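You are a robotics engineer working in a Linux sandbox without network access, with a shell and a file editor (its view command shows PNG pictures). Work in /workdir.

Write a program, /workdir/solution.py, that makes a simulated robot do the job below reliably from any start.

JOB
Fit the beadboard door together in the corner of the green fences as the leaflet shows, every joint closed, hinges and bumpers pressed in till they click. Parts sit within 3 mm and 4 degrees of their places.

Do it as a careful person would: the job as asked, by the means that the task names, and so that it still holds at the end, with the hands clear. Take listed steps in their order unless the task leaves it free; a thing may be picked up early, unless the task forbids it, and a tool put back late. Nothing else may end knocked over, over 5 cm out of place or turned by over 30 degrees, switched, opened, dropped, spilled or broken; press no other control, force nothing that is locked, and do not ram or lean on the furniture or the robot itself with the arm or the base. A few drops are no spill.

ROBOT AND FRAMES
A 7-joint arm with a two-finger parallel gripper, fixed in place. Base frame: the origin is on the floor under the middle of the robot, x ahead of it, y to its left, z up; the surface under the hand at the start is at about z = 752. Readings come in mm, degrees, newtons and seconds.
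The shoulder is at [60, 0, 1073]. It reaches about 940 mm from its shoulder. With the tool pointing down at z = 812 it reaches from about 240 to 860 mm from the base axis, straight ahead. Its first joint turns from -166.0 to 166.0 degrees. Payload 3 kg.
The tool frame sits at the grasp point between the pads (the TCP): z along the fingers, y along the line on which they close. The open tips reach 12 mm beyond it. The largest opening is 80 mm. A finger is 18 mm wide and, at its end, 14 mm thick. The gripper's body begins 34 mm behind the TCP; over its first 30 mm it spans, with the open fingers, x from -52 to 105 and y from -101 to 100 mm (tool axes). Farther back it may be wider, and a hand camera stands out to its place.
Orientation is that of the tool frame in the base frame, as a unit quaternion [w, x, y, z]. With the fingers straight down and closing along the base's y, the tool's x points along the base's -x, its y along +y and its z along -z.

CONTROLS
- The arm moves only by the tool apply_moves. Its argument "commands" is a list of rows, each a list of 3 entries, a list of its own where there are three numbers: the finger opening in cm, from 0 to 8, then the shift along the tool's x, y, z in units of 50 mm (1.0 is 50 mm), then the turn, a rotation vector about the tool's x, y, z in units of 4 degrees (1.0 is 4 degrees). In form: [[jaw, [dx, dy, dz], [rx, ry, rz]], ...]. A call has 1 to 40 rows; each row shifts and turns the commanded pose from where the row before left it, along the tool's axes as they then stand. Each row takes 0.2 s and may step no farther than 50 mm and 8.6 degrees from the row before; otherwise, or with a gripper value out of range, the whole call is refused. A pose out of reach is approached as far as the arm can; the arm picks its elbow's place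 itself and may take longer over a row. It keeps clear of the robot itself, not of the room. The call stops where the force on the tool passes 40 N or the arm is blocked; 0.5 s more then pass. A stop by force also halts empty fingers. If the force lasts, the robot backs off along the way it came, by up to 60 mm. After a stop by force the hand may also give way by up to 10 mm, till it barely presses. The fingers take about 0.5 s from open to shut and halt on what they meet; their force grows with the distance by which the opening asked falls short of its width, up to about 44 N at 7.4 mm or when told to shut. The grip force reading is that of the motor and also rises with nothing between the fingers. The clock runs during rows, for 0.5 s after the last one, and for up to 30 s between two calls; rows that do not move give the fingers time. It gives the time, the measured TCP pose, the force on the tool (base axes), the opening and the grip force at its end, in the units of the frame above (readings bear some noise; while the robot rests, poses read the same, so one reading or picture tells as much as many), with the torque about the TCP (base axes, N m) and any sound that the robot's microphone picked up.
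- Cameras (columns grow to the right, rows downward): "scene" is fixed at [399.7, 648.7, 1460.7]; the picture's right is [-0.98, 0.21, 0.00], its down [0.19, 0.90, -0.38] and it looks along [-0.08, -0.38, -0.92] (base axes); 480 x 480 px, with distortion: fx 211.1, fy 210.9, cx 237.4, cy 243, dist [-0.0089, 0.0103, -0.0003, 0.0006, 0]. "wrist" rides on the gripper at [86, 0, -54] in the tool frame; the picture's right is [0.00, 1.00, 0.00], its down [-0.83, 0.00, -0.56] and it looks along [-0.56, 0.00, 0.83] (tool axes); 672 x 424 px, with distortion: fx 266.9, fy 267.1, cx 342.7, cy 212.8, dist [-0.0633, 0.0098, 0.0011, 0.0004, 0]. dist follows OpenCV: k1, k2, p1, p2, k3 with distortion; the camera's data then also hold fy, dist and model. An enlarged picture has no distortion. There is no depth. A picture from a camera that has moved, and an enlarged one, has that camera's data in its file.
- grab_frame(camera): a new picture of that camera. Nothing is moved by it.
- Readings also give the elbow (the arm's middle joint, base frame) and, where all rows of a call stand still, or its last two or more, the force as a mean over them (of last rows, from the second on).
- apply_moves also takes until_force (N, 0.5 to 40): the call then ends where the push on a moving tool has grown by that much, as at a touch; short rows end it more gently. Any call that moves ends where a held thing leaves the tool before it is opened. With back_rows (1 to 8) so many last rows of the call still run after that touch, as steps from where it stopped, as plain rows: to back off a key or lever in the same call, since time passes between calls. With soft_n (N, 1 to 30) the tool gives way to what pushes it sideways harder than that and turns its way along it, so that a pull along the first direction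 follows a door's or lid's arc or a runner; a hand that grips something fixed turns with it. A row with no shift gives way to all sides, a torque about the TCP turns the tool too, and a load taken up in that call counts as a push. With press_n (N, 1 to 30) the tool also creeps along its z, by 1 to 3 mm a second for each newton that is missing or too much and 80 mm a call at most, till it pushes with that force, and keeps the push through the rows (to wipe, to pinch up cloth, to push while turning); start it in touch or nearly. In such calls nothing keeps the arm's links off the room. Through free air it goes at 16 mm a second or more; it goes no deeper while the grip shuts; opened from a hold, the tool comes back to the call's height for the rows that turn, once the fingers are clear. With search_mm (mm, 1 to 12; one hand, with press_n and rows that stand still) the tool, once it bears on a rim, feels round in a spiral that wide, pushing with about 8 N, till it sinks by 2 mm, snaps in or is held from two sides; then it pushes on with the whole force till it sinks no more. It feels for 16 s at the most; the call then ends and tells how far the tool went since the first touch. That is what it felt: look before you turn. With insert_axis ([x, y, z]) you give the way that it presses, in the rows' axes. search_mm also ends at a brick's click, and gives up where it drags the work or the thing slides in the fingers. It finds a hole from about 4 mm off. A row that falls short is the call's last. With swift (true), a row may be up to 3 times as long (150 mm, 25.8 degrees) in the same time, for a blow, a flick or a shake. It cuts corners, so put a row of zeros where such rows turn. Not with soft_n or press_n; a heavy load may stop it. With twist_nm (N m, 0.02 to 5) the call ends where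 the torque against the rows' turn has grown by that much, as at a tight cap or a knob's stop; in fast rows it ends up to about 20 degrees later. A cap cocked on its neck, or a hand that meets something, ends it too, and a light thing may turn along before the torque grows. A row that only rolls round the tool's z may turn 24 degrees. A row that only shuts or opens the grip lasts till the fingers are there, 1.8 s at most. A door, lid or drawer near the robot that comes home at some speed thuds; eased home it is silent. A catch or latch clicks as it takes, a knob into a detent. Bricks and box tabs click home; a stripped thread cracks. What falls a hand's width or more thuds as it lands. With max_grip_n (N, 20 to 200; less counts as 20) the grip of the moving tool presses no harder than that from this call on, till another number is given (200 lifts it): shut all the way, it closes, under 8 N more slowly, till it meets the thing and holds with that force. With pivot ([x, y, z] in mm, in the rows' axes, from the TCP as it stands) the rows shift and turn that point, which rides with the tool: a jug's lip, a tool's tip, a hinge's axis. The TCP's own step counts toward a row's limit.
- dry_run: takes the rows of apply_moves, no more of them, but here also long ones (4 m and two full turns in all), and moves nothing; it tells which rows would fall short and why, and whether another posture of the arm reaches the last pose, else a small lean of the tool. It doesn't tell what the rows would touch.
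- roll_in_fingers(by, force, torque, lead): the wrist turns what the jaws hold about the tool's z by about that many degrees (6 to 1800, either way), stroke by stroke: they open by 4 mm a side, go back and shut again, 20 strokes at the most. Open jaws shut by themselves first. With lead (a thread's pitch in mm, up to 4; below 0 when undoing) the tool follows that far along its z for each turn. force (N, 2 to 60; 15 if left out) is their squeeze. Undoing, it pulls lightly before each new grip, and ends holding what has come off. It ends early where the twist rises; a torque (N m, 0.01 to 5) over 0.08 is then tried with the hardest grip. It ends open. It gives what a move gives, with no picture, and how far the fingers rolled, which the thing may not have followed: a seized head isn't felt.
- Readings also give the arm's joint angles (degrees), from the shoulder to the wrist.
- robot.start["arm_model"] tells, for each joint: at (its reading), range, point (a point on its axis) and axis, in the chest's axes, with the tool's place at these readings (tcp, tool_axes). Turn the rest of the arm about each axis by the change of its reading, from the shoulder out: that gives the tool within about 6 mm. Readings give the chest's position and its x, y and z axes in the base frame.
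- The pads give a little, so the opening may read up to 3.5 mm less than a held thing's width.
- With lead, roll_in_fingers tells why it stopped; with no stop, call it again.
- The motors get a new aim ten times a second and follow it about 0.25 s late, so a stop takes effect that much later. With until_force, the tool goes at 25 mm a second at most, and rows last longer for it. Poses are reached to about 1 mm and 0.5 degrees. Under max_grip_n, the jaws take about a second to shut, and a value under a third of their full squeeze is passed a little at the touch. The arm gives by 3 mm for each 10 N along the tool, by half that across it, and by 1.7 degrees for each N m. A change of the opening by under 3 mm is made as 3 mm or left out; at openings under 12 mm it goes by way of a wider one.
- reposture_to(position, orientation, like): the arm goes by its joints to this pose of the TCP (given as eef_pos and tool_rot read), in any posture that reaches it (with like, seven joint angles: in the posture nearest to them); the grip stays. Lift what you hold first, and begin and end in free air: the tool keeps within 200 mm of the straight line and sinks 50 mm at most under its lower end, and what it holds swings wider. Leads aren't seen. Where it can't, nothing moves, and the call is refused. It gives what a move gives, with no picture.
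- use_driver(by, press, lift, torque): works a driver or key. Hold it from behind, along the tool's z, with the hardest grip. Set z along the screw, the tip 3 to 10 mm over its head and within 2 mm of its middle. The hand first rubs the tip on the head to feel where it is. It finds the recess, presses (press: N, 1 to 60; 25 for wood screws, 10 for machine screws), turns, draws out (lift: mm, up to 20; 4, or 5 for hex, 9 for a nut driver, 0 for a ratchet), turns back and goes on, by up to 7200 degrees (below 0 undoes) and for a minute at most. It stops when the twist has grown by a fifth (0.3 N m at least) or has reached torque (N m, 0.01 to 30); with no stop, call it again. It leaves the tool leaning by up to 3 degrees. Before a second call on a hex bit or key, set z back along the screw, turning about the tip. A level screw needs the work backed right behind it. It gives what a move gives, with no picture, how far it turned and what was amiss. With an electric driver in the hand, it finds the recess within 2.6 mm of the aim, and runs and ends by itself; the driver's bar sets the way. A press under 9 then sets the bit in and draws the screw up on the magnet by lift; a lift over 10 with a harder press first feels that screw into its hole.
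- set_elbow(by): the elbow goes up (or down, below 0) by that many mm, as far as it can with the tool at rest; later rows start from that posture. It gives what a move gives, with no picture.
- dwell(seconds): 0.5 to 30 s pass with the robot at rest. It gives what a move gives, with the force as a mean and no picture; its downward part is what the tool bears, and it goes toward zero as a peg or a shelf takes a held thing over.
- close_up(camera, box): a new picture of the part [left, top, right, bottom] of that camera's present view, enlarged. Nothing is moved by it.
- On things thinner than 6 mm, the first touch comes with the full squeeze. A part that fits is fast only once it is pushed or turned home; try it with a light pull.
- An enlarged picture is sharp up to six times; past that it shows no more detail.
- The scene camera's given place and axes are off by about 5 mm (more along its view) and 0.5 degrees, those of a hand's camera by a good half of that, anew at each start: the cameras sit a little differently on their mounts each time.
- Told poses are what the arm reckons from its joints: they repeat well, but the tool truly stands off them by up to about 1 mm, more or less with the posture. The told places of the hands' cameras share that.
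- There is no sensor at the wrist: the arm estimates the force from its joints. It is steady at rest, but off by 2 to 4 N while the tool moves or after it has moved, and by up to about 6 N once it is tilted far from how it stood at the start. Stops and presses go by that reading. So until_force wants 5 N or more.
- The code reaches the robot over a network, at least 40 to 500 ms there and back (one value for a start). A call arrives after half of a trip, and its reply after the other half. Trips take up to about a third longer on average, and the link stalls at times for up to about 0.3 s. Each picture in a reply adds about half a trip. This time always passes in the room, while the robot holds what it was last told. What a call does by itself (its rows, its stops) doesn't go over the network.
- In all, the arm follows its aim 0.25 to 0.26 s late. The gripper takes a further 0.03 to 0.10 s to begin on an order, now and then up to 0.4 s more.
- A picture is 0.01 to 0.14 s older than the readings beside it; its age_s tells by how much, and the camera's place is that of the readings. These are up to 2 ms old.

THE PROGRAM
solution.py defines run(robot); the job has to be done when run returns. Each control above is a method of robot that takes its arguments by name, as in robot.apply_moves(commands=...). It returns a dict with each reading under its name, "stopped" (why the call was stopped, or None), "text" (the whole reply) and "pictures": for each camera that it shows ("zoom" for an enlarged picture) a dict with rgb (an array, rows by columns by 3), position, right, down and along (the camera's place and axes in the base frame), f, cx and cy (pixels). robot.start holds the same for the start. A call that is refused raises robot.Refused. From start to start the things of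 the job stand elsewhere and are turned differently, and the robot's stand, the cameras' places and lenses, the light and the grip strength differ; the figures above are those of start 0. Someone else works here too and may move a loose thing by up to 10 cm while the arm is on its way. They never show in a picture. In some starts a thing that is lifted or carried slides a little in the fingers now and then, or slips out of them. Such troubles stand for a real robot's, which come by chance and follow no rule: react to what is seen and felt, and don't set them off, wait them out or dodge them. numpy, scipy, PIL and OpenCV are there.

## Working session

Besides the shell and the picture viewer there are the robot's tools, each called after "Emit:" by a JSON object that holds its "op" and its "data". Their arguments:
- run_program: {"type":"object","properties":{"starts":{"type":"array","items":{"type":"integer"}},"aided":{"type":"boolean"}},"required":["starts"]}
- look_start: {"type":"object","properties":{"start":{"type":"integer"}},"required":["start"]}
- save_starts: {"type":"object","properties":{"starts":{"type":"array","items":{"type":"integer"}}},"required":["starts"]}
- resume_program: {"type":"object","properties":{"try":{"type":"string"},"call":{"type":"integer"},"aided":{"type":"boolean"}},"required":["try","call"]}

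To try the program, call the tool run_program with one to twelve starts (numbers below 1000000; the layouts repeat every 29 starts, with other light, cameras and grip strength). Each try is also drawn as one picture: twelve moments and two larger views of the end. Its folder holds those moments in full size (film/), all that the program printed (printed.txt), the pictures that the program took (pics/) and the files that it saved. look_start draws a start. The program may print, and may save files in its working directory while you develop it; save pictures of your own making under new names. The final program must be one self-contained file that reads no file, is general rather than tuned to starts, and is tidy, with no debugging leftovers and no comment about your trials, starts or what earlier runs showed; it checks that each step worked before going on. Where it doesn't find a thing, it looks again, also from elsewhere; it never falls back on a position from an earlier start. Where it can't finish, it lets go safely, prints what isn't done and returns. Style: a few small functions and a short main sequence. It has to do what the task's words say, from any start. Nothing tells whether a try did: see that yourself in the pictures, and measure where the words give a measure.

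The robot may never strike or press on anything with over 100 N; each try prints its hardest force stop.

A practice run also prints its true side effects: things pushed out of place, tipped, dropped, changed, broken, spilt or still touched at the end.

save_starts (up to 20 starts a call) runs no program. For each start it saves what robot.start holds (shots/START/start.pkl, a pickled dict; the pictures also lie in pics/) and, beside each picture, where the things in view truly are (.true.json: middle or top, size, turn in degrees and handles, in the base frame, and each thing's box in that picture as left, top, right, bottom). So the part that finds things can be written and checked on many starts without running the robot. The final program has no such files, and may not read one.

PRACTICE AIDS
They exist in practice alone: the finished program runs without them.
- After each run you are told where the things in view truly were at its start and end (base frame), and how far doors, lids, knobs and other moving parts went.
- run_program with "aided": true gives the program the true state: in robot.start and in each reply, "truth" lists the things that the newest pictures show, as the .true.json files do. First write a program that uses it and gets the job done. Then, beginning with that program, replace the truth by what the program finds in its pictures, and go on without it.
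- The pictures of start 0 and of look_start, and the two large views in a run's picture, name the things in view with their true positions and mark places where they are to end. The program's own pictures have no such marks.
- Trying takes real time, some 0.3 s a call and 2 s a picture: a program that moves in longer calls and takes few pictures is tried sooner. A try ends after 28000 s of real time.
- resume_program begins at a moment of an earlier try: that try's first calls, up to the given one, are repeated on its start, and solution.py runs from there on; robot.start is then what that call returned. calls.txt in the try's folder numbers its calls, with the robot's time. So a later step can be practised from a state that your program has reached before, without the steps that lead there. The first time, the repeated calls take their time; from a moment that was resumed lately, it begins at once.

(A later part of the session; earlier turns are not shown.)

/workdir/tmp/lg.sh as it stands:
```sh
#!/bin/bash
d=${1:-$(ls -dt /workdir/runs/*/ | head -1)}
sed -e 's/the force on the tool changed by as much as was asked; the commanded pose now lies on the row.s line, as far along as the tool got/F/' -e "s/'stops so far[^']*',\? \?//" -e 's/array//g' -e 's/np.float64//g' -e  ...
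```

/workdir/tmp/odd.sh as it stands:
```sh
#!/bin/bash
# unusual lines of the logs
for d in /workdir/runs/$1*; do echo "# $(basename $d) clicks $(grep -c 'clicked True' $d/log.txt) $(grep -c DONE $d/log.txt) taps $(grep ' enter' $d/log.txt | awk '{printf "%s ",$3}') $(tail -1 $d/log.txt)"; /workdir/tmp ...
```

```bash
cd /workdir && tmp/odd.sh 041 200 24; echo; awk '/== bumper/{c++} c>=2' runs/041_start821/log.txt | grep -E 'sits|enter|clicked|==|Trouble|measured.*closing' | cut -c1-220 | head -50
```

```text
# 041_start1027 clicks 4 1 taps 4 4 0 0  cpu 88.2 MB 299
== slat 4 n 238 t 399.2
 NOT there slat score 0.81 (-367.1 -60.5 0.0 y177.3) 0.79 was (-366.2 -58.7 0.0 y177.4) T(-365.3 -57.7 6.5 y177 t0)
 SEEK slat [-366. -59. 0.] ['0.99 (-366.7 -58.9 0.0 y177.6) T(-365.3 -57.7 6.5 y177 t0)'] cpu 2 n 254
 NOT there slat score 0.50 (223.8 -148.4 18.5 y-179.7) 0.77 was (223.5 -150.0 18.5 y180.0) T(226.1 -150.0 23.5 y180 t15)
 SEEK slat [ 224. -150. 18.] ['0.92 (225.1 -149.9 19.0 y0.4) T(226.1 -150.0 23.5 y180 t15)'] cpu 3 n 282
 LOST slat (223.6 -149.9 17.4 y0.7 t17)
 SEEK slat [ 224. -150. 17.] ['0.91 (225.2 -149.8 19.0 y0.5) T(226.1 -150.0 23.5 y180 t15)'] cpu 4 n 301
 grip False
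 LOST slat (223.7 -149.9 17.4 y0.7 t17)
 SEEK slat [ 224. -150. 17.] ['0.91 (224.8 -149.9 19.0 y0.3) T(226.1 -150.0 23.5 y180 t15)'] cpu 3 n 321
 grip False
 LOST slat (222.7 -150.4 17.2 y0.1 t15)
 SEEK slat [ 223. -150. 17.] ['0.91 (224.6 -149.7 19.0 y0.2) T(226.1 -150.0 23.5 y180 t15)'] cpu 3 n 341
 grip False
 LOST slat (222.8 -150.1 17.0 y0.1 t15)
 SEEK slat [ 223. -150. 17.] ['0.91 (224.5 -149.8 19.0 y0.2) T(226.1 -150.0 23.5 y180 t15)'] cpu 3 n 361
 grip False
 LOST slat (222.5 -149.0 17.6 y0.4 t17)
 SEEK slat [ 223. -149. 18.] ['0.92 (224.4 -149.6 19.0 y0.3) T(225.4 -149.3 23.5 y180 t15)'] cpu 3 n 378
 grip False
== closing stile n 442 t 726.0
!!STOP stopped in row 5: the held thing left the tool; th n 451 p [ 299. -144. 53.] a [-90. 0. -0.] F [-0. 0. 1.] w 0.0 J [ 9. 24. 20. 137. -23. 21. -176.]
 LOST closing stile (298.5 -143.9 36.4 y-179.7)
 SEEK closing stile [ 298. -144. 36.] ['0.99 (359.4 -143.6 0.0 y-177.5) T(360.5 -144.9 9.5 y-178 t0)'] cpu 1 n 463
# 041_start718 clicks 4 1 taps 0 0 1 0  cpu 67.0 MB 302
== hinge stile n 75 t 91.6
!!STOP stopped in row 4: the force on the tool passed its n 95 p [ 30. -269. 27.] a [90. 0. 0.] F [-1. -2. 1.] w 19.8 J [ 33. 18. -4. 157. 12. 6. 18.]
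== first rail n 107 t 139.5
 NOT there rail score 0.00 (-169.0 -114.1 0.0 y-1.9) 0.00 was (-170.1 -116.7 0.0 y-1.7) T(-114.5 -120.4 8.1 y-2 t0)
 SEEK rail [-170. -117. 0.] ['0.99 (-114.8 -121.3 0.0 y-2.0) T(-114.5 -120.4 8.1 y-2 t0)'] cpu 1 n 124
== slat 4 n 252 t 382.6
 drag slat (-209.3 144.6 0.0 y101.1) [-61. 35. 0.] [ 38. -70. 0.]
 LOST slat (-189.2 109.7 0.0 y100.9)
 SEEK slat [-189. 110. 0.] ['0.98 (-180.5 93.6 0.0 y99.1) T(-180.3 92.7 5.1 y99 t0)'] cpu 2 n 271
== hinge n 413 t 650.6
!!STOP stopped in row 14: the held thing left the tool; t n 428 p [ 294. -122. 64.] a [11. 0. -0.] F [-2. -1. 0.] w 0.0 J [ 29. 26. -35. 136. 35. 26. 43.]
 LOST hinge (281.9 -124.4 49.9 y11.2)
 SEEK hinge [ 282. -124. 50.] ['0.84 (382.8 -104.7 0.9 y20.4) T(387.5 -103.8 17.1 y20 t92)'] cpu 13 n 441
# 041_start821 clicks 3 0 taps 3 0 1  cpu 56.6 MB 285
== bumper n 491 t 885.9
 sits False 0.22 [ 0.4 -0.1 0.7] [-0.2 0.8 -0.9] w 11.7
 sits False 0.07 [ 0.5 -0.6 0.9] [-0.9 -1.1 -3. ] w 11.7
 sits False 0.14 [0.2 0.1 0.1] [-0.8 2.6 -4.2] w 11.7
 sits False 0.01 [ 0.2 -0.2 0.5] [-0.2 -0. 0.8] w 11.7
 sits False 0.07 [ 0.3 -0.5 1. ] [-1.7 0.1 -1.5] w 11.7
 sits False 0.17 [ 0.5 -0.2 -0.5] [-0.3 0.2 0.1] w 11.4
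Trouble def fit_fitting(*a): _ff(*a)
 raise Trouble(f"the {fitting.shape.name} does not click into its hole")
<run_path>.Trouble: the bumper does not click into its hole

== bumper n 491 t 885.9
  measured True closing stile 0.75 (252.6 -129.2 12.0 y-179.8) T(253.1 -131.3 20.6 y180 t0)
  measured True closing stile 0.93 (253.2 -129.6 12.0 y-179.9) T(253.1 -131.3 20.6 y180 t0)
  sits False 0.22 [ 0.4 -0.1  0.7] [-0.2  0.8 -0.9] w 11.7
  measured True closing stile 0.74 (252.6 -129.7 12.0 y-179.8) T(253.1 -131.3 20.6 y180 t0)
  measured True closing stile 0.92 (252.8 -129.6 12.0 y-179.8) T(253.1 -131.3 20.6 y180 t0)
  sits False 0.07 [ 0.5 -0.6  0.9] [-0.9 -1.1 -3. ] w 11.7
  measured True closing stile 0.73 (252.5 -129.5 12.0 y-179.8) T(253.1 -131.3 20.6 y180 t0)
  measured True closing stile 0.93 (252.9 -129.4 12.0 y-179.9) T(253.1 -131.3 20.6 y180 t0)
  sits False 0.14 [0.2 0.1 0.1] [-0.8  2.6 -4.2] w 11.7
  measured True closing stile 0.75 (252.4 -129.3 12.0 y-179.8) T(253.1 -131.3 20.6 y180 t0)
  measured True closing stile 0.91 (252.9 -129.6 12.0 y-179.9) T(253.1 -131.3 20.6 y180 t0)
  sits False 0.01 [ 0.2 -0.2  0.5] [-0.2 -0.   0.8] w 11.7
  measured True closing stile 0.74 (252.6 -129.2 12.0 y-179.9) T(253.1 -131.3 20.6 y180 t0)
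  measured True closing stile 0.91 (253.0 -129.5 12.0 y-179.9) T(253.1 -131.3 20.6 y180 t0)
  sits False 0.07 [ 0.3 -0.5  1. ] [-1.7  0.1 -1.5] w 11.7
  measured True closing stile 0.74 (252.4 -129.4 12.0 y-179.9) T(253.1 -131.3 20.6 y180 t0)
  measured True closing stile 0.92 (253.2 -129.3 12.0 y-179.9) T(253.1 -131.3 20.6 y180 t0)
  sits False 0.17 [ 0.5 -0.2 -0.5] [-0.3  0.2  0.1] w 11.4
Trouble def fit_fitting(*a): _ff(*a)
    raise Trouble(f"the {fitting.shape.name} does not click into its hole")
<run_path>.Trouble: the bumper does not click into its hole
== gave up n 737 t 1303.2
```

```bash
cd /workdir && cat tmp/ov.py; ls runs/041_start821/*lineup*; python3 tmp/ov.py '041_start821' '*lineup*' 3 500; grep -h ' sits' runs/03[78]*/log.txt runs/041*/log.txt | awk '{print $2,$3,$NF}' | sort -k3,3n -k2,2n | awk '$3<14{printf "%s:%s ", substr($1,1,1),$2}'
```

```text
import sys; sys.path.insert(0,'/workdir/tmp')
from dev import *
import os
# ov.py dir pattern cols [width]
if os.path.exists('/workdir/tmp/m1.png'): os.remove('/workdir/tmp/m1.png')
fs=[f for p in sys.argv[2].split(',') for d in sorted(glob.glob('/workdir/runs/'+sys.argv[1])) for f in sorted(glob.glob(d+'/'+p))]; c=int(sys.argv[3]); w=int(sys.argv[4]) if len(sys.argv)>4 else 672
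ims=[]
for f in fs:
    im=cv2.imread(f)[:,:,::-1]; im=cv2.resize(im,(w,int(w*im.shape[0]/im.shape[1])),interpolation=cv2.INTER_AREA); cv2.putText(im,f.split('runs/')[1][4:40],(3,14),0,.45,(255,255,0)); ims.append(im)
save('/workdir/tmp/m1.png',tile(ims,c)); print(len(ims))
runs/041_start821/ov_020_lineup.jpg
runs/041_start821/ov_024_lineup.jpg
runs/041_start821/ov_028_lineup.jpg
runs/041_start821/ov_032_lineup.jpg
runs/041_start821/ov_037_lineup.jpg
runs/041_start821/ov_042_lineup.jpg
runs/041_start821/ov_047_lineup.jpg
runs/041_start821/ov_052_lineup.jpg
runs/041_start821/ov_057_lineup.jpg
9
T:0.86 T:0.87 T:0.87 T:0.89 T:0.80 T:0.81 T:0.82 T:0.85 T:0.90 T:0.91 T:0.91 T:0.91 T:0.92 T:0.94 F:0.17 T:0.61 F:0.78 T:0.81 T:0.82 T:0.86 T:0.89 T:0.91 T:0.86 T:0.86 T:0.87 T:0.88 T:0.90 T:0.91 T:0.93 T:0.94 T:0.95 T:0.96 T:0.96 T:0.97 T:0.97 F:0.43 T:0.74 T:0.88 T:0.90 T:0.94 T:0.95 F:0.01 F:0.07 F:0.07 F:0.14 F:0.22 T:0.94 
```

View /workdir/tmp/m1.png

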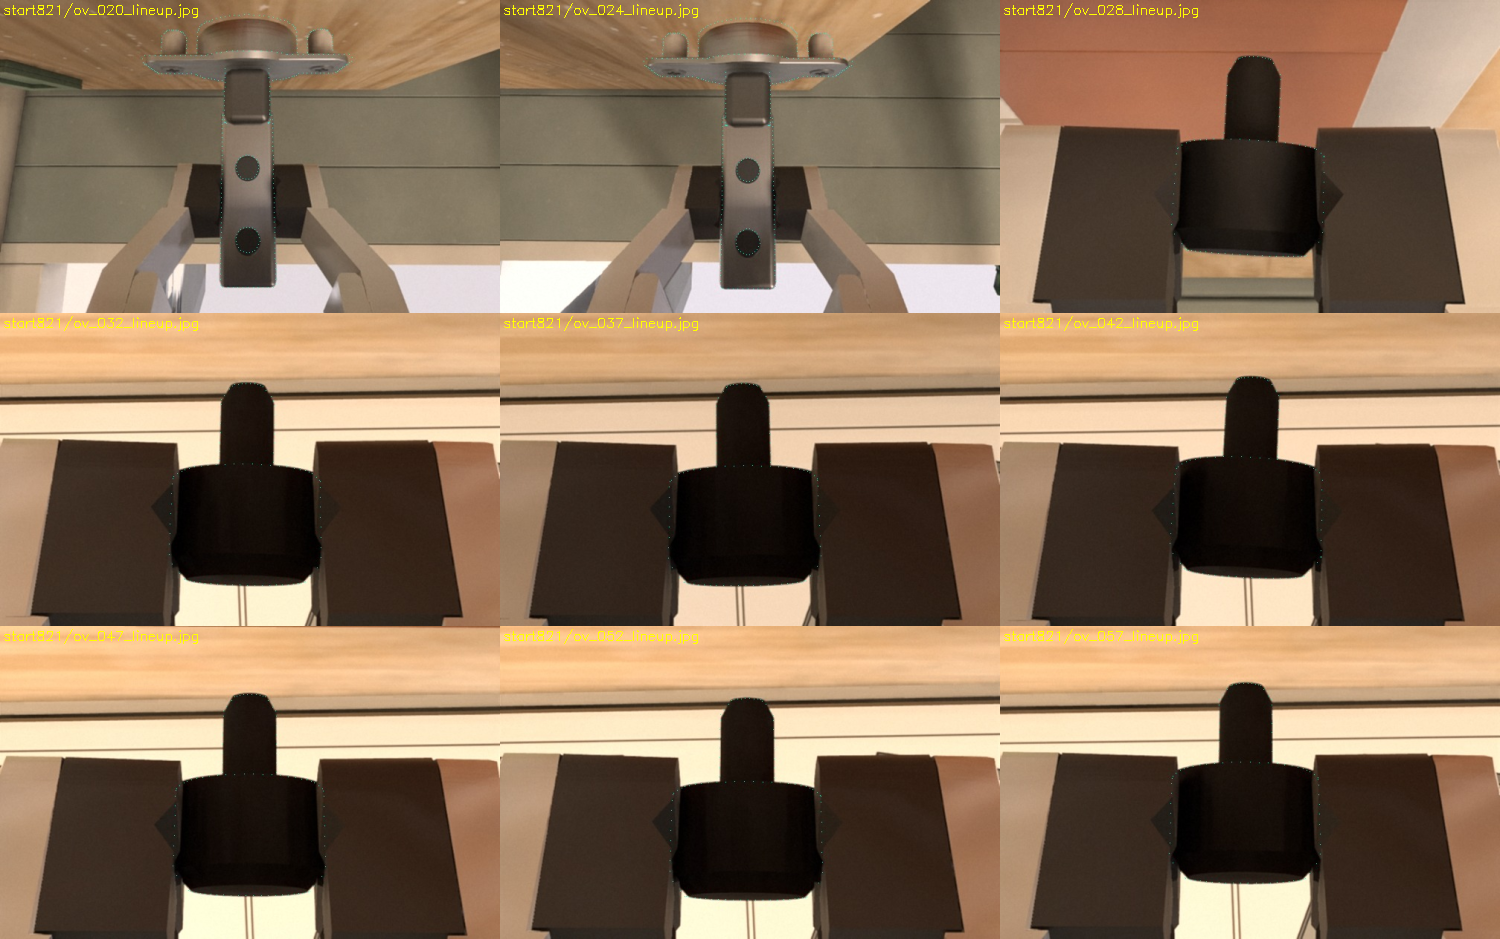

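```bash
cd /workdir && ls runs/040_start1027 runs/040_start1027/film; cat runs/040_start1027/printed.txt; wc -l runs/040_start1027/calls.txt; sed -n 1,5p runs/040_start1027/calls.txt | cut -c1-250; ls runs/040_start1027/pics | wc -l; awk '/== slat 4/{c=1} /== second/{c=0} c' runs/041_start1027/log.txt | cut -c1-170 | head -70
```

```text
runs/040_start1027:
calls.txt
film
film.png
pics
printed.txt
solution.py

runs/040_start1027/film:
00_0s.png
01_38s.png
02_89s.png
03_130s.png
04_191s.png
05_300s.png
06_412s.png
07_632s.png
08_744s.png
09_871s.png
10_1074s.png
11_1201s.png
Stopped: the slat 4 does not go home. Not done: slat 4, second rail, closing stile, hinge 1, hinge 2, bumper 1, bumper 2, closing the joints.
738 runs/040_start1027/calls.txt
1 0.8 s apply_moves
2 3.9 s apply_moves
3 4.1 s grab_frame
4 7.5 s apply_moves
5 7.8 s grab_frame
354
== slat 4 n 238 t 399.2
  NOT there slat score 0.81 (-367.1 -60.5 0.0 y177.3) 0.79 was (-366.2 -58.7 0.0 y177.4) T(-365.3 -57.7 6.5 y177 t0)
  scan [-366.  -59.    0.] ['slat 0.99 (-366.7 -58.9 0.0 y177.6)']
  SEEK slat [-366.  -59.    0.] ['0.99 (-366.7 -58.9 0.0 y177.6) T(-365.3 -57.7 6.5 y177 t0)'] cpu 2 n 254
  there slat 0.79 (-366.7 -58.9 0.0 y177.6) -> (-366.7 -58.9 0.0 y177.6) T(-365.3 -57.7 6.5 y177 t0)
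  grip cost 4 [-92.   0.   0.]
  let go (223.8 -150.1 19.2 y179.9) w 41.6
  NOT there slat score 0.50 (223.8 -148.4 18.5 y-179.7) 0.77 was (223.5 -150.0 18.5 y180.0) T(226.1 -150.0 23.5 y180 t15)
  scan [ 224. -150.   18.] []
  SEEK slat [ 224. -150.   18.] ['0.92 (225.1 -149.9 19.0 y0.4) T(226.1 -150.0 23.5 y180 t15)'] cpu 3 n 282
  there slat 0.98 (225.1 -149.9 19.0 y0.4) -> (223.6 -149.9 17.4 y0.7 t17) T(226.1 -150.0 23.5 y180 t15)
  grip cost 15 [90. -1. 17.]
  LOST slat (223.6 -149.9 17.4 y0.7 t17)
  scan [ 224. -150.   17.] []
  SEEK slat [ 224. -150.   17.] ['0.91 (225.2 -149.8 19.0 y0.5) T(226.1 -150.0 23.5 y180 t15)'] cpu 4 n 301
  grip False
  there slat 0.97 (225.2 -149.8 19.0 y0.5) -> (223.7 -149.9 17.4 y0.7 t17) T(226.1 -150.0 23.5 y180 t15)
  grip cost 15 [90. -1. 17.]
  LOST slat (223.7 -149.9 17.4 y0.7 t17)
  scan [ 224. -150.   17.] []
  SEEK slat [ 224. -150.   17.] ['0.91 (224.8 -149.9 19.0 y0.3) T(226.1 -150.0 23.5 y180 t15)'] cpu 3 n 321
  grip False
  there slat 0.94 (224.8 -149.9 19.0 y0.3) -> (222.7 -150.4 17.2 y0.1 t15) T(226.1 -150.0 23.5 y180 t15)
  grip cost 15 [-90.  -0. -15.]
  LOST slat (222.7 -150.4 17.2 y0.1 t15)
  scan [ 223. -150.   17.] []
  SEEK slat [ 223. -150.   17.] ['0.91 (224.6 -149.7 19.0 y0.2) T(226.1 -150.0 23.5 y180 t15)'] cpu 3 n 341
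  grip False
  there slat 0.94 (224.6 -149.7 19.0 y0.2) -> (222.8 -150.1 17.0 y0.1 t15) T(226.1 -150.0 23.5 y180 t15)
  grip cost 15 [-90.  -0. -15.]
  LOST slat (222.8 -150.1 17.0 y0.1 t15)
  scan [ 223. -150.   17.] []
  SEEK slat [ 223. -150.   17.] ['0.91 (224.5 -149.8 19.0 y0.2) T(226.1 -150.0 23.5 y180 t15)'] cpu 3 n 361
  grip False
  there slat 0.97 (224.5 -149.8 19.0 y0.2) -> (222.5 -149.0 17.6 y0.4 t17) T(226.1 -150.0 23.5 y180 t15)
  grip cost 19 [90. -1. 17.]
  LOST slat (222.5 -149.0 17.6 y0.4 t17)
  scan [ 223. -149.   18.] []
  SEEK slat [ 223. -149.   18.] ['0.92 (224.4 -149.6 19.0 y0.3) T(225.4 -149.3 23.5 y180 t15)'] cpu 3 n 378
  grip False
  there slat 0.70 (224.4 -149.6 19.0 y0.3) -> (223.8 -149.8 19.0 y-0.6) T(225.4 -149.3 23.5 y180 t15)
  grip cost 19 [89.  0.  0.]
  let go (223.8 -149.8 25.2 y179.9) w 42.1
  there slat 0.70 (223.5 -150.0 18.5 y180.0) -> (227.7 -150.5 18.5 y-178.7) T(229.0 -150.0 23.5 y-0 t13)
  push 180 -2.0
  push 90 -1.0
  measured True slat 0.95 (204.7 -129.9 18.5 y0.1) T(205.0 -130.1 25.5 y-0 t0)
```

View /workdir/runs/040_start1027/film.png

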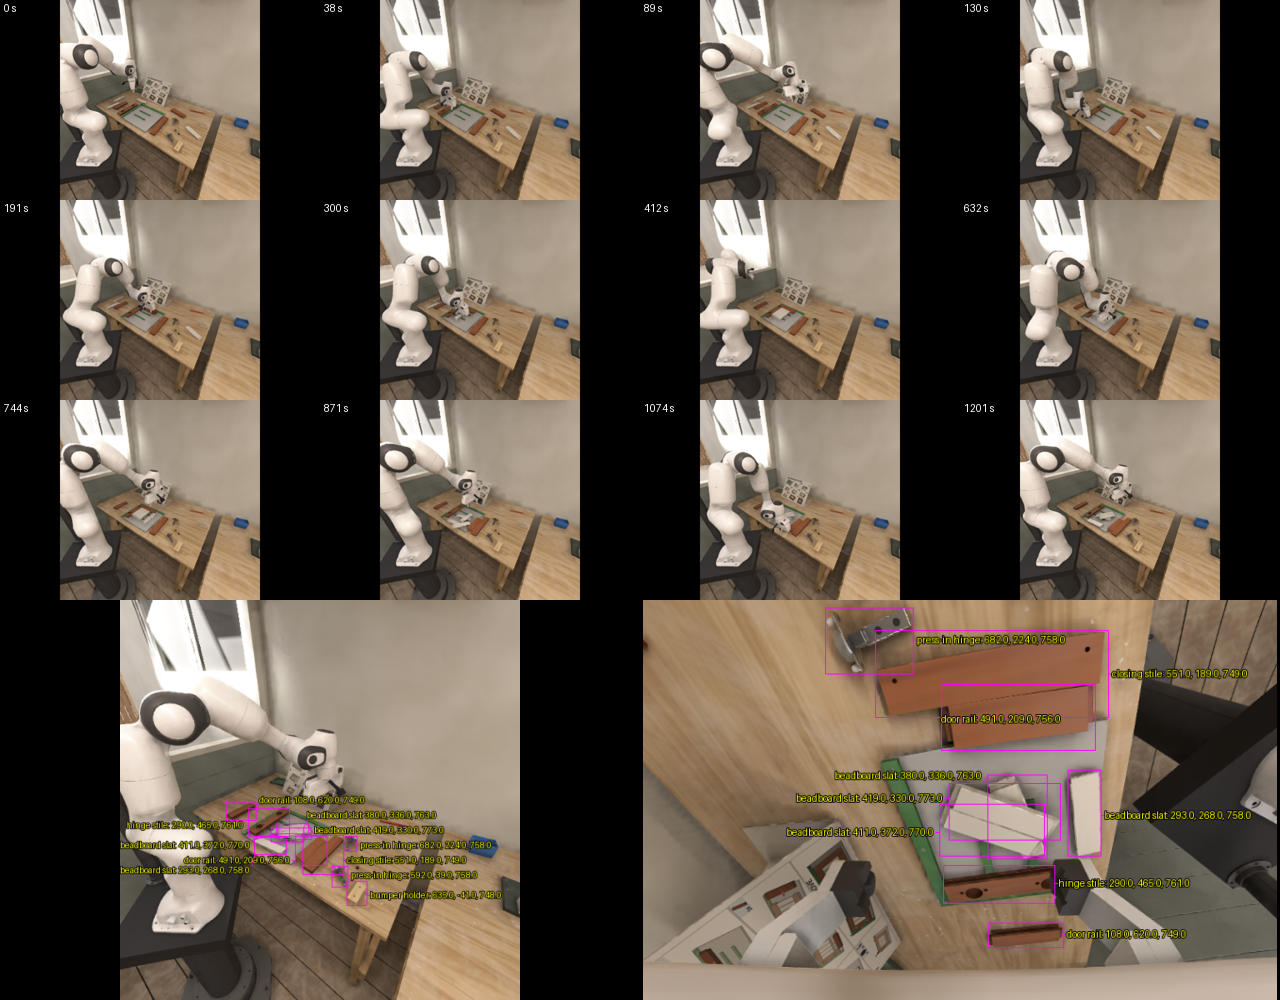

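```bash
cd /workdir && ls runs/040_start1027/pics | grep png | sed -n '60,177p' | tr '\n' ' '; echo; awk '$2>430 && $2<760' runs/040_start1027/calls.txt | grep -v dry_run | awk '{printf "%s:%s:%s ", $1,$2,substr($4,1,2)}'
```

```text
258_wrist.png 277_wrist.png 280_wrist.png 283_wrist.png 284_zoom.png 286_zoom.png 289_wrist.png 290_zoom.png 293_wrist.png 294_zoom.png 297_wrist.png 310_wrist.png 313_wrist.png 314_zoom.png 318_wrist.png 319_zoom.png 322_wrist.png 323_zoom.png 326_wrist.png 335_wrist.png 336_zoom.png 339_wrist.png 340_zoom.png 343_wrist.png 344_zoom.png 347_wrist.png 355_wrist.png 356_zoom.png 359_wrist.png 360_zoom.png 363_wrist.png 364_zoom.png 367_wrist.png 375_wrist.png 376_zoom.png 380_wrist.png 381_zoom.png 384_wrist.png 385_zoom.png 388_wrist.png 397_wrist.png 400_wrist.png 401_zoom.png 404_wrist.png 405_zoom.png 408_wrist.png 421_wrist.png 441_wrist.png 458_wrist.png 474_wrist.png 491_wrist.png 494_wrist.png 495_zoom.png 498_wrist.png 499_zoom.png 502_wrist.png 503_zoom.png 507_wrist.png 518_wrist.png 519_zoom.png 520_zoom.png 523_wrist.png 524_zoom.png 527_wrist.png 528_zoom.png 532_wrist.png 544_wrist.png 547_wrist.png 550_wrist.png 551_zoom.png 552_zoom.png 553_zoom.png 556_wrist.png 557_zoom.png 561_wrist.png 562_zoom.png 565_wrist.png 577_wrist.png 580_wrist.png 581_zoom.png 582_zoom.png 585_wrist.png 586_zoom.png 589_wrist.png 590_zoom.png 594_wrist.png 605_wrist.png 615_wrist.png 619_wrist.png 622_wrist.png 625_wrist.png 628_wrist.png 629_zoom.png 632_wrist.png 633_zoom.png 637_wrist.png 638_zoom.png 641_wrist.png 653_wrist.png 656_wrist.png 657_zoom.png 660_wrist.png 661_zoom.png 664_wrist.png 665_zoom.png 668_wrist.png 680_wrist.png 703_wrist.png 730_wrist.png 757_wrist.png 783_wrist.png 786_wrist.png 787_zoom.png 788_zoom.png 792_wrist.png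 793_zoom.png 796_wrist.png 797_zoom.png 
258:430.8:ap 259:432.5:ap 260:434.0:ap 261:436.0:ap 263:442.1:ap 264:444.1:ap 265:446.0:ap 266:446.9:ap 267:448.3:ap 268:449.6:ap 269:449.9:gr 271:454.7:ap 272:454.9:gr 273:456.9:cl 275:459.3:ap 276:459.5:gr 277:459.8:cl 279:462.6:ap 280:462.8:gr 281:463.2:cl 283:471.7:ap 284:471.9:gr 285:473.2:ap 286:474.9:ap 287:476.4:ap 288:477.8:ap 290:482.5:ap 291:484.4:re 292:484.6:gr 293:486.6:cl 295:489.0:ap 296:489.2:gr 297:489.6:cl 299:492.3:ap 300:492.5:gr 301:492.9:cl 303:501.1:ap 304:501.3:gr 305:502.8:ap 306:504.7:ap 307:506.1:ap 308:507.4:ap 310:512.3:ap 311:512.5:gr 312:514.5:cl 314:516.9:ap 315:517.1:gr 316:517.5:cl 318:520.2:ap 319:520.4:gr 320:520.8:cl 322:528.6:ap 323:528.8:gr 324:530.4:ap 325:532.1:ap 326:533.6:ap 327:534.9:ap 329:539.8:ap 330:540.0:gr 331:542.1:cl 333:544.5:ap 334:545.7:re 335:545.9:gr 336:546.3:cl 338:548.9:ap 339:549.2:gr 340:549.6:cl 342:557.9:ap 343:558.2:gr 344:559.5:ap 345:561.2:ap 346:562.5:ap 347:564.1:ap 349:568.9:ap 350:570.8:re 351:571.1:gr 353:575.0:ap 354:575.3:gr 355:575.7:cl 357:578.3:ap 358:578.5:gr 359:578.9:cl 361:587.0:ap 362:587.2:gr 363:588.3:ap 364:590.0:ap 365:591.6:ap 366:593.6:ap 368:595.6:ap 369:597.5:ap 370:599.4:ap 371:600.3:ap 372:602.1:ap 373:603.4:ap 374:603.6:gr 376:608.4:ap 377:611.3:ap 378:612.6:ap 380:615.0:ap 381:618.1:ap 382:619.4:ap 384:621.4:ap 385:624.5:ap 386:625.9:ap 388:628.1:ap 389:630.9:ap 390:632.3:ap 392:635.3:ap 393:635.5:gr 395:639.4:ap 396:642.5:ap 397:644.5:ap 398:645.6:ap 399:647.0:ap 401:651.2:ap 402:654.2:ap 403:657.0:ap 404:659.7:ap 405:660.9:ap 406:662.2:ap 408:666.4:ap 409:666.6:gr 411:670.6:ap 412:673.5:ap 413:675.4:ap 414:676.5:ap 415:678.0:ap 417:683.0:ap 418:685.9:ap 419:687.1:ap 420:690.2:ap 421:691.4:ap 422:692.7:ap 424:696.9:ap 425:697.1:gr 427:701.2:ap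 428:704.2:ap 429:706.0:ap 430:707.2:ap 431:708.5:ap 433:713.3:ap 434:716.3:ap 435:717.5:ap 436:720.7:ap 437:721.8:ap 438:723.1:ap 440:727.3:ap 441:727.6:gr 443:731.2:ap 444:731.4:gr 445:733.6:cl 447:735.9:ap 448:736.2:gr 449:736.6:cl 451:739.3:ap 452:739.5:gr 453:739.9:cl 455:748.4:ap 456:748.6:gr 457:749.8:ap 458:751.5:ap 459:753.0:ap 460:755.0:ap 462:757.8:ap 
```

```bash
cd /workdir && python3 tmp/ov.py '040_start1027' 'pics/289_wrist.png,pics/293_wrist.png,pics/388_wrist.png,pics/397_wrist.png,pics/408_wrist.png,pics/421_wrist.png,pics/441_wrist.png,pics/458_wrist.png,pics/474_wrist.png,pics/491_wrist.png,pics/495_zoom.png,pics/507_wrist.png' 3 520
```

```text
12
```

View /workdir/tmp/m1.png

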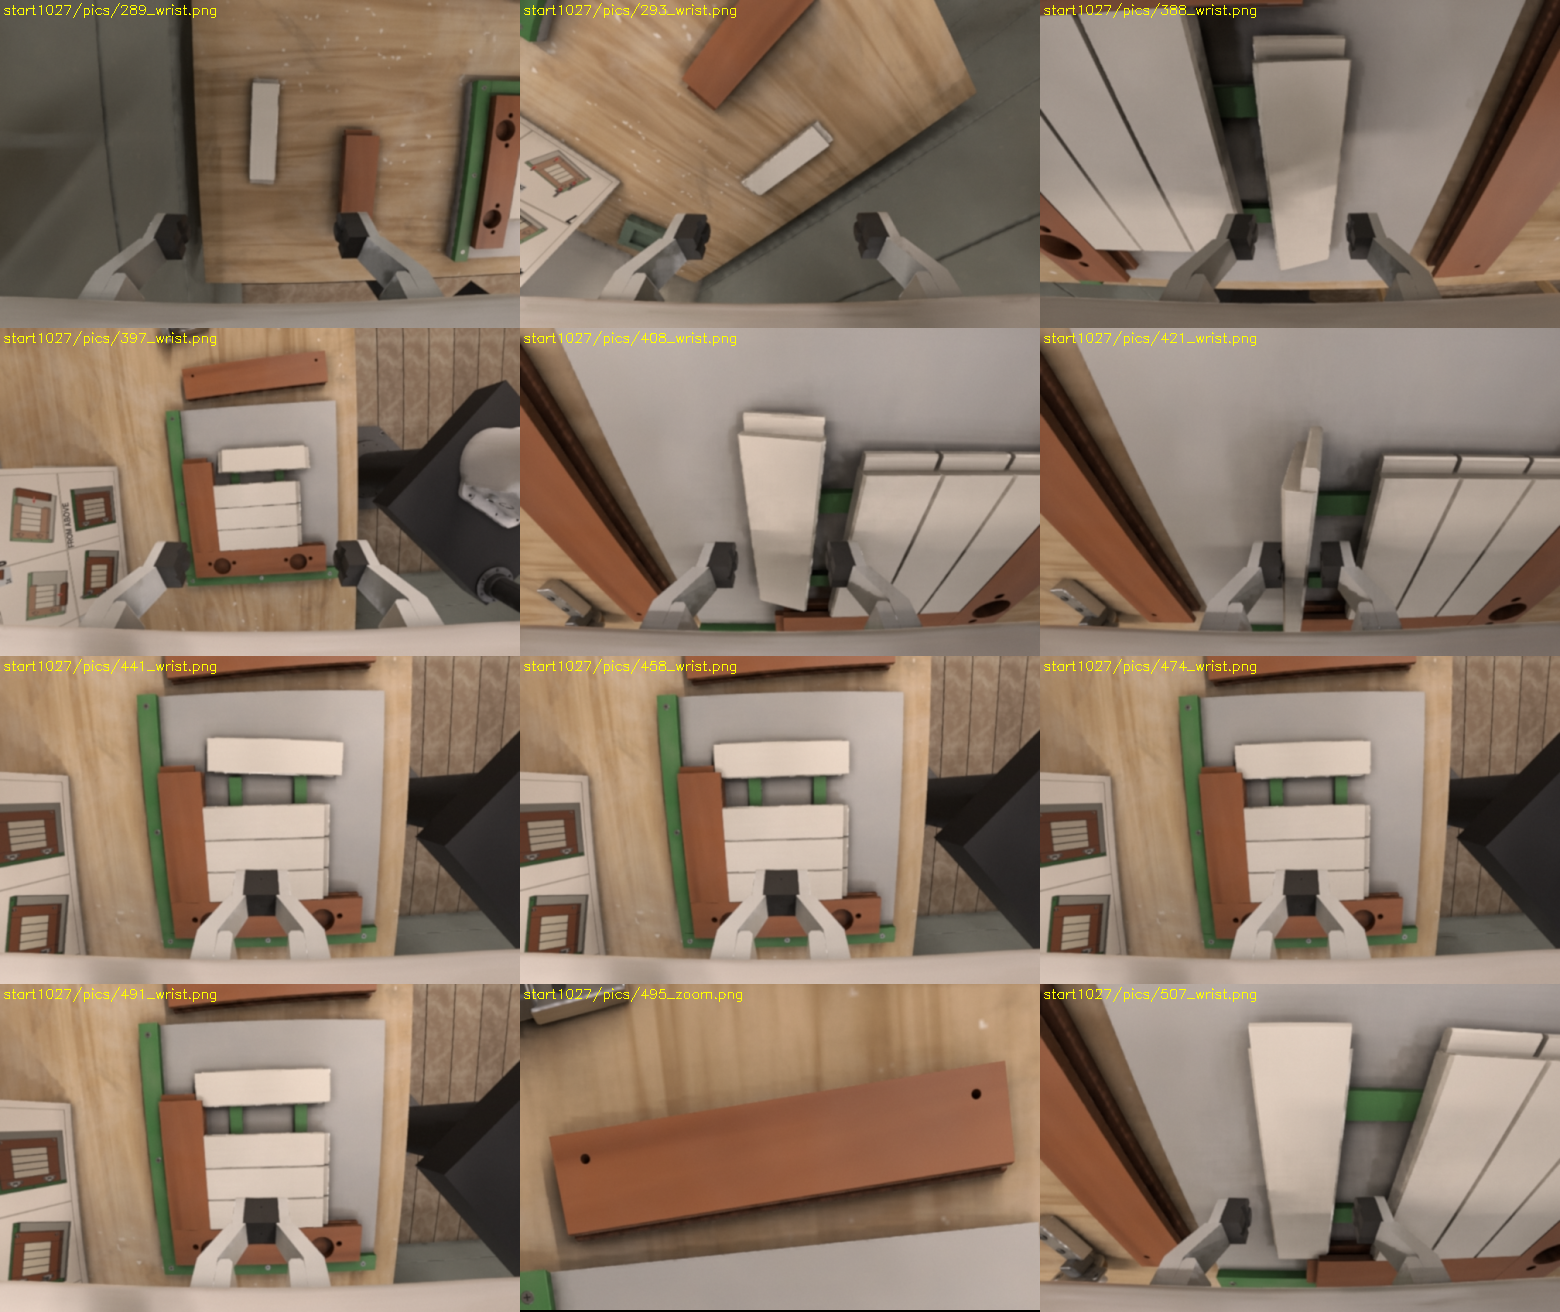

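```bash
cd /workdir && python3 tmp/ov.py '040_start1027' 'pics/518_wrist.png,pics/524_zoom.png,pics/532_wrist.png,pics/544_wrist.png,pics/547_wrist.png,pics/550_wrist.png,pics/565_wrist.png,pics/577_wrist.png,pics/580_wrist.png,pics/594_wrist.png,pics/605_wrist.png,pics/615_wrist.png,pics/619_wrist.png,pics/622_wrist.png,pics/625_wrist.png,pics/628_wrist.png' 4 400
```

```text
16
```

View /workdir/tmp/m1.png

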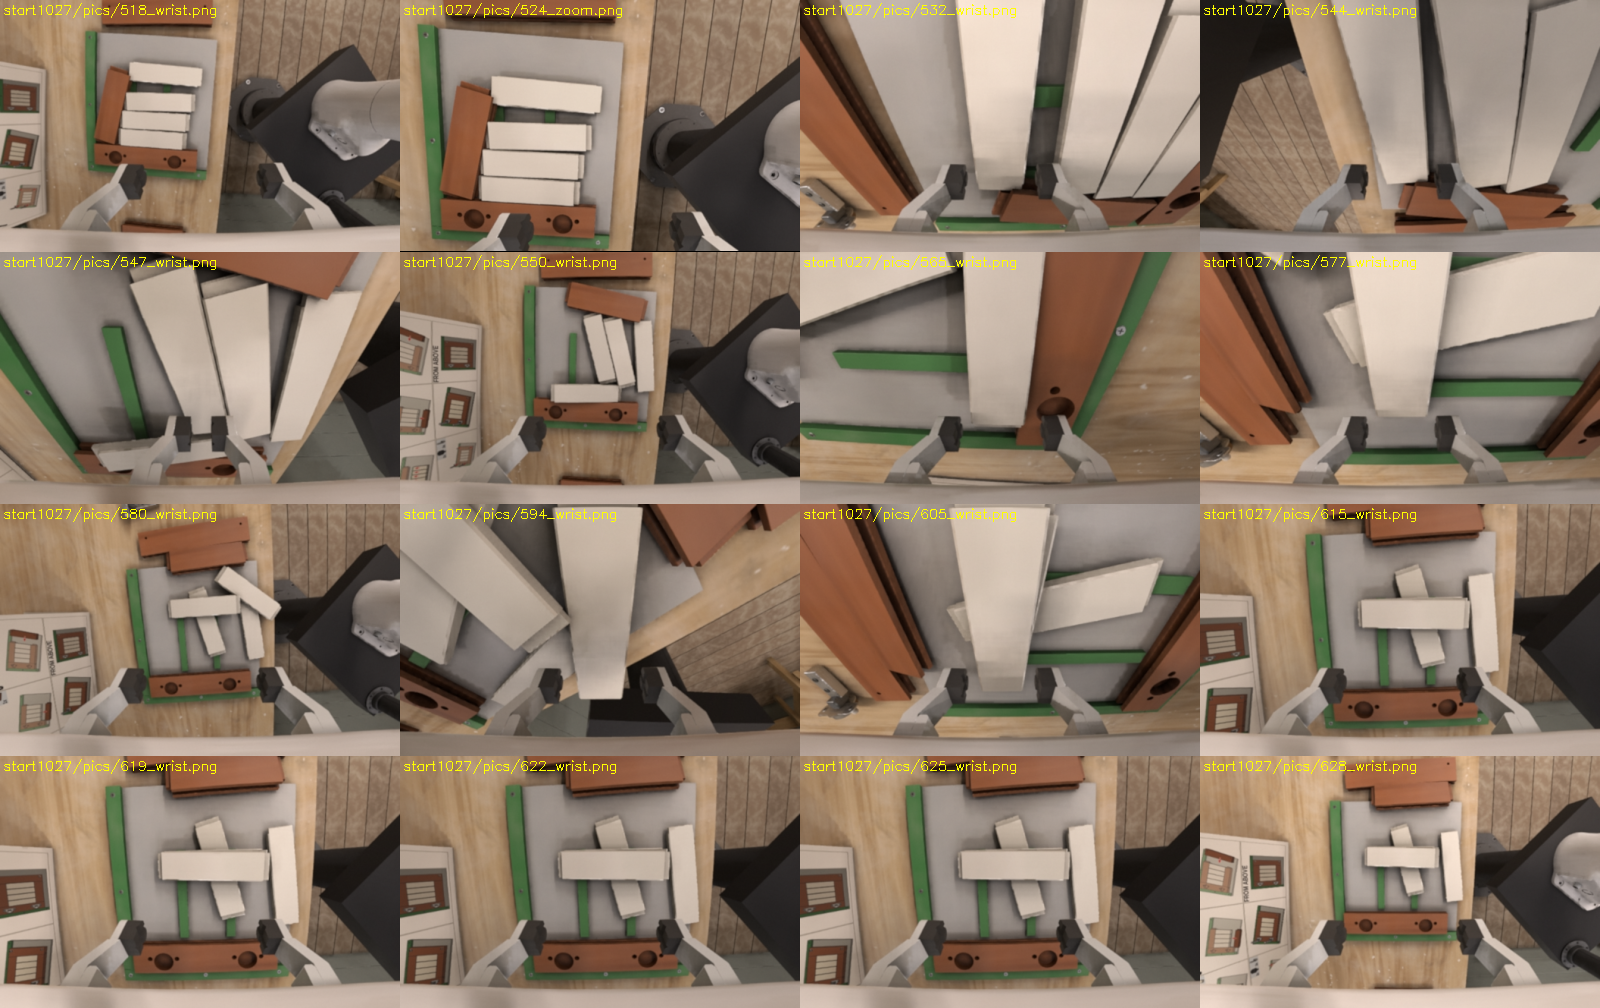

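```bash
cd /workdir && ls runs/040_start718/pics | grep png | tail -50 | tr '\n' ' '; echo; tail -110 runs/040_start718/calls.txt | awk '{printf "%s:%s:%s ", $1,$2,substr($4,1,2)}'; cat tmp/t21.py | head -30; cat tmp/off.py
```

```text
469_wrist.png 482_wrist.png 485_wrist.png 493_wrist.png 494_zoom.png 511_wrist.png 514_wrist.png 517_wrist.png 530_wrist.png 533_wrist.png 543_wrist.png 546_wrist.png 547_zoom.png 550_wrist.png 551_zoom.png 555_wrist.png 558_wrist.png 561_wrist.png 564_wrist.png 565_zoom.png 568_wrist.png 571_wrist.png 574_wrist.png 577_wrist.png 580_wrist.png 581_zoom.png 582_zoom.png 585_wrist.png 586_zoom.png 588_zoom.png 591_wrist.png 594_wrist.png 595_zoom.png 598_wrist.png 599_zoom.png 602_wrist.png 605_wrist.png 606_zoom.png 609_wrist.png 610_zoom.png 614_wrist.png 617_wrist.png 618_zoom.png 621_wrist.png 622_zoom.png 625_wrist.png 628_wrist.png 629_zoom.png 632_wrist.png 633_zoom.png 
471:714.9:ap 472:715.1:dr 473:719.7:ap 474:721.5:ap 475:723.4:ap 476:724.2:ap 477:725.6:ap 478:726.9:ap 479:727.0:gr 480:727.2:dr 481:730.0:ap 482:730.1:gr 483:731.0:ap 484:732.6:ap 485:734.7:ap 486:735.5:ap 487:737.3:ap 488:737.8:dr 489:739.5:ap 490:739.6:dr 491:745.8:ap 492:745.9:gr 493:747.8:dr 494:749.6:ap 495:749.7:gr 496:749.9:cl 497:750.1:dr 498:752.3:ap 499:752.4:gr 500:752.6:cl 501:765.6:dr 502:767.8:ap 503:767.9:gr 504:769.8:dr 505:771.8:ap 506:771.9:gr 507:773.3:dr 508:776.3:ap 509:776.4:gr 510:777.0:dr 511:779.6:ap 512:779.7:gr 513:780.4:cl 514:780.6:dr 515:783.6:ap 516:783.7:gr 517:785.6:dr 518:788.2:ap 519:788.3:gr 520:790.3:dr 521:793.5:ap 522:793.6:gr 523:795.3:dr 524:797.9:ap 525:798.0:gr 526:798.7:dr 527:801.3:ap 528:801.4:gr 529:802.6:cl 530:802.9:cl 531:803.1:dr 532:805.8:ap 533:805.9:gr 534:806.6:cl 535:806.8:cl 536:807.1:dr 537:810.1:ap 538:810.2:gr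 539:811.2:dr 540:815.6:ap 541:815.8:gr 542:815.9:cl 543:816.1:dr 544:818.3:ap 545:818.4:gr 546:818.6:cl 547:833.4:dr 548:835.6:ap 549:835.7:gr 550:837.5:dr 551:839.3:ap 552:839.4:gr 553:839.6:cl 554:839.8:dr 555:842.0:ap 556:842.1:gr 557:842.2:cl 558:855.5:dr 559:857.7:ap 560:857.8:gr 561:859.5:dr 562:861.3:ap 563:861.4:gr 564:861.6:cl 565:861.8:dr 566:864.0:ap 567:864.1:gr 568:864.3:cl 569:876.5:dr 570:878.7:ap 571:878.8:gr 572:880.6:dr 573:882.5:ap 574:882.6:gr 575:882.7:cl 576:882.9:dr 577:885.1:ap 578:885.2:gr 579:885.4:cl 580:899.3:ap exec(open('/workdir/tmp/off.py').read())
import json
CR=np.c_[[0,1,0],[-0.829,0,-0.559],[-0.559,0,0.829]]
def sight_at(b,p,w=80):
    pic=json.load(open(p[:-3]+'json')); pic['rgb']=cv2.imread(p)[:,:,::-1]
    v=View(pic,b.arm.bench,b.arm.mount); tool=b.arm.bench.inverse()@v.told@Frame(CAMERA_MOUNT,CR).inverse()
    return Sight(v,b.white,b.fixed[1:]+[Thing(fingers(round(w),1.5),tool)])
if __name__=='__main__':
    ims=[]
    for d,n in (('037_start30',565),('037_start43',538)):
        b=load('%s/state_%d.pkl'%(d,n))
        P=[p for p in sorted(glob.glob('/workdir/runs/%s/pics/*wrist.png'%d)) if int(p.split('/')[-1][:3])>n]
        print([p[-13:] for p in P])
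        for p in sorted(glob.glob('/workdir/runs/%s/pics/*wrist.png'%d))[-2:-1]:
            s=sight_at(b,p,0); slot=BOARDS[-1].slot
            fits=[s.fit(CLOSING_STILE,slot.shifted((x,-y,0)),5) for x,y in itertools.product((0,8,16),repeat=2)]+[s.fit(CLOSING_STILE,slot,1)]
            print([('%.2f'%f.score,fs(f.frame)) for f in fits])
            im=cv2.resize(s.view.rgb.astype(np.uint8),None,fx=2,fy=2,interpolation=cv2.INTER_CUBIC); f=max(fits,key=lambda f:f.score)
            for u in s.view.project(CLOSING_STILE.outline(f.frame,s.eye)[0]): cv2.circle(im,(int(2*u[0]+1),int(2*u[1]+1)),1,(0,255,255),-1)
            ims.append(im[:330,300:1100])
    cv2.imwrite('/workdir/tmp/m1.png',np.vstack(ims)[:,:,::-1])
import pickle,glob,time,sys,os
os.environ['OMP_NUM_THREADS']='1'
for f in ('core','vision','bench','hands','job'): exec(open('/workdir/src/%s.py'%f).read())
np.set_printoptions(suppress=True,precision=1)
class R: start=dict(tool_rot=[0,0,1,0],eef_pos=[400,0,1000])
SH={s.name:s for s in LOOSE_SHAPES+(TENT,JIG)}
def fs(f):
    t=np.degrees(np.arccos(min(1,f.R[2,2]))); return '(%.1f %.1f %.1f y%.1f%s)'%(*f.p,f.yaw,' t%.0f'%t if t>.5 else '')
def load(p):
    D=pickle.load(open(p if p[0]=='/' else '/workdir/runs/'+p,'rb')); arm=Arm(R); arm.bench=Frame(*D['bench']); arm.mount=Frame(*D['mount'])
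    b=Workbench(arm,D['white']); T=lambda L:[Thing(SH[n],Frame(p,R),s) for n,p,R,s in L]
    b.fixed,b.loose,b.built=T(D['fixed']),T(D['loose']),T(D['built']); b.D=D
    if 'pics' in D: b.sights=[Sight(View(pic,arm.bench,arm.mount),b.white,b.fixed[1:]+[Thing(fingers(round(w),1.5),Frame(*P))]) for pic,P,w in D['pics']]
    return b
```

```bash
cd /workdir && python3 tmp/ov.py '040_start718' 'pics/517_wrist.png,pics/530_wrist.png,pics/533_wrist.png,pics/543_wrist.png,pics/547_zoom.png,pics/551_zoom.png,pics/595_zoom.png,pics/599_zoom.png,pics/633_zoom.png' 3 530
```

```text
9
```

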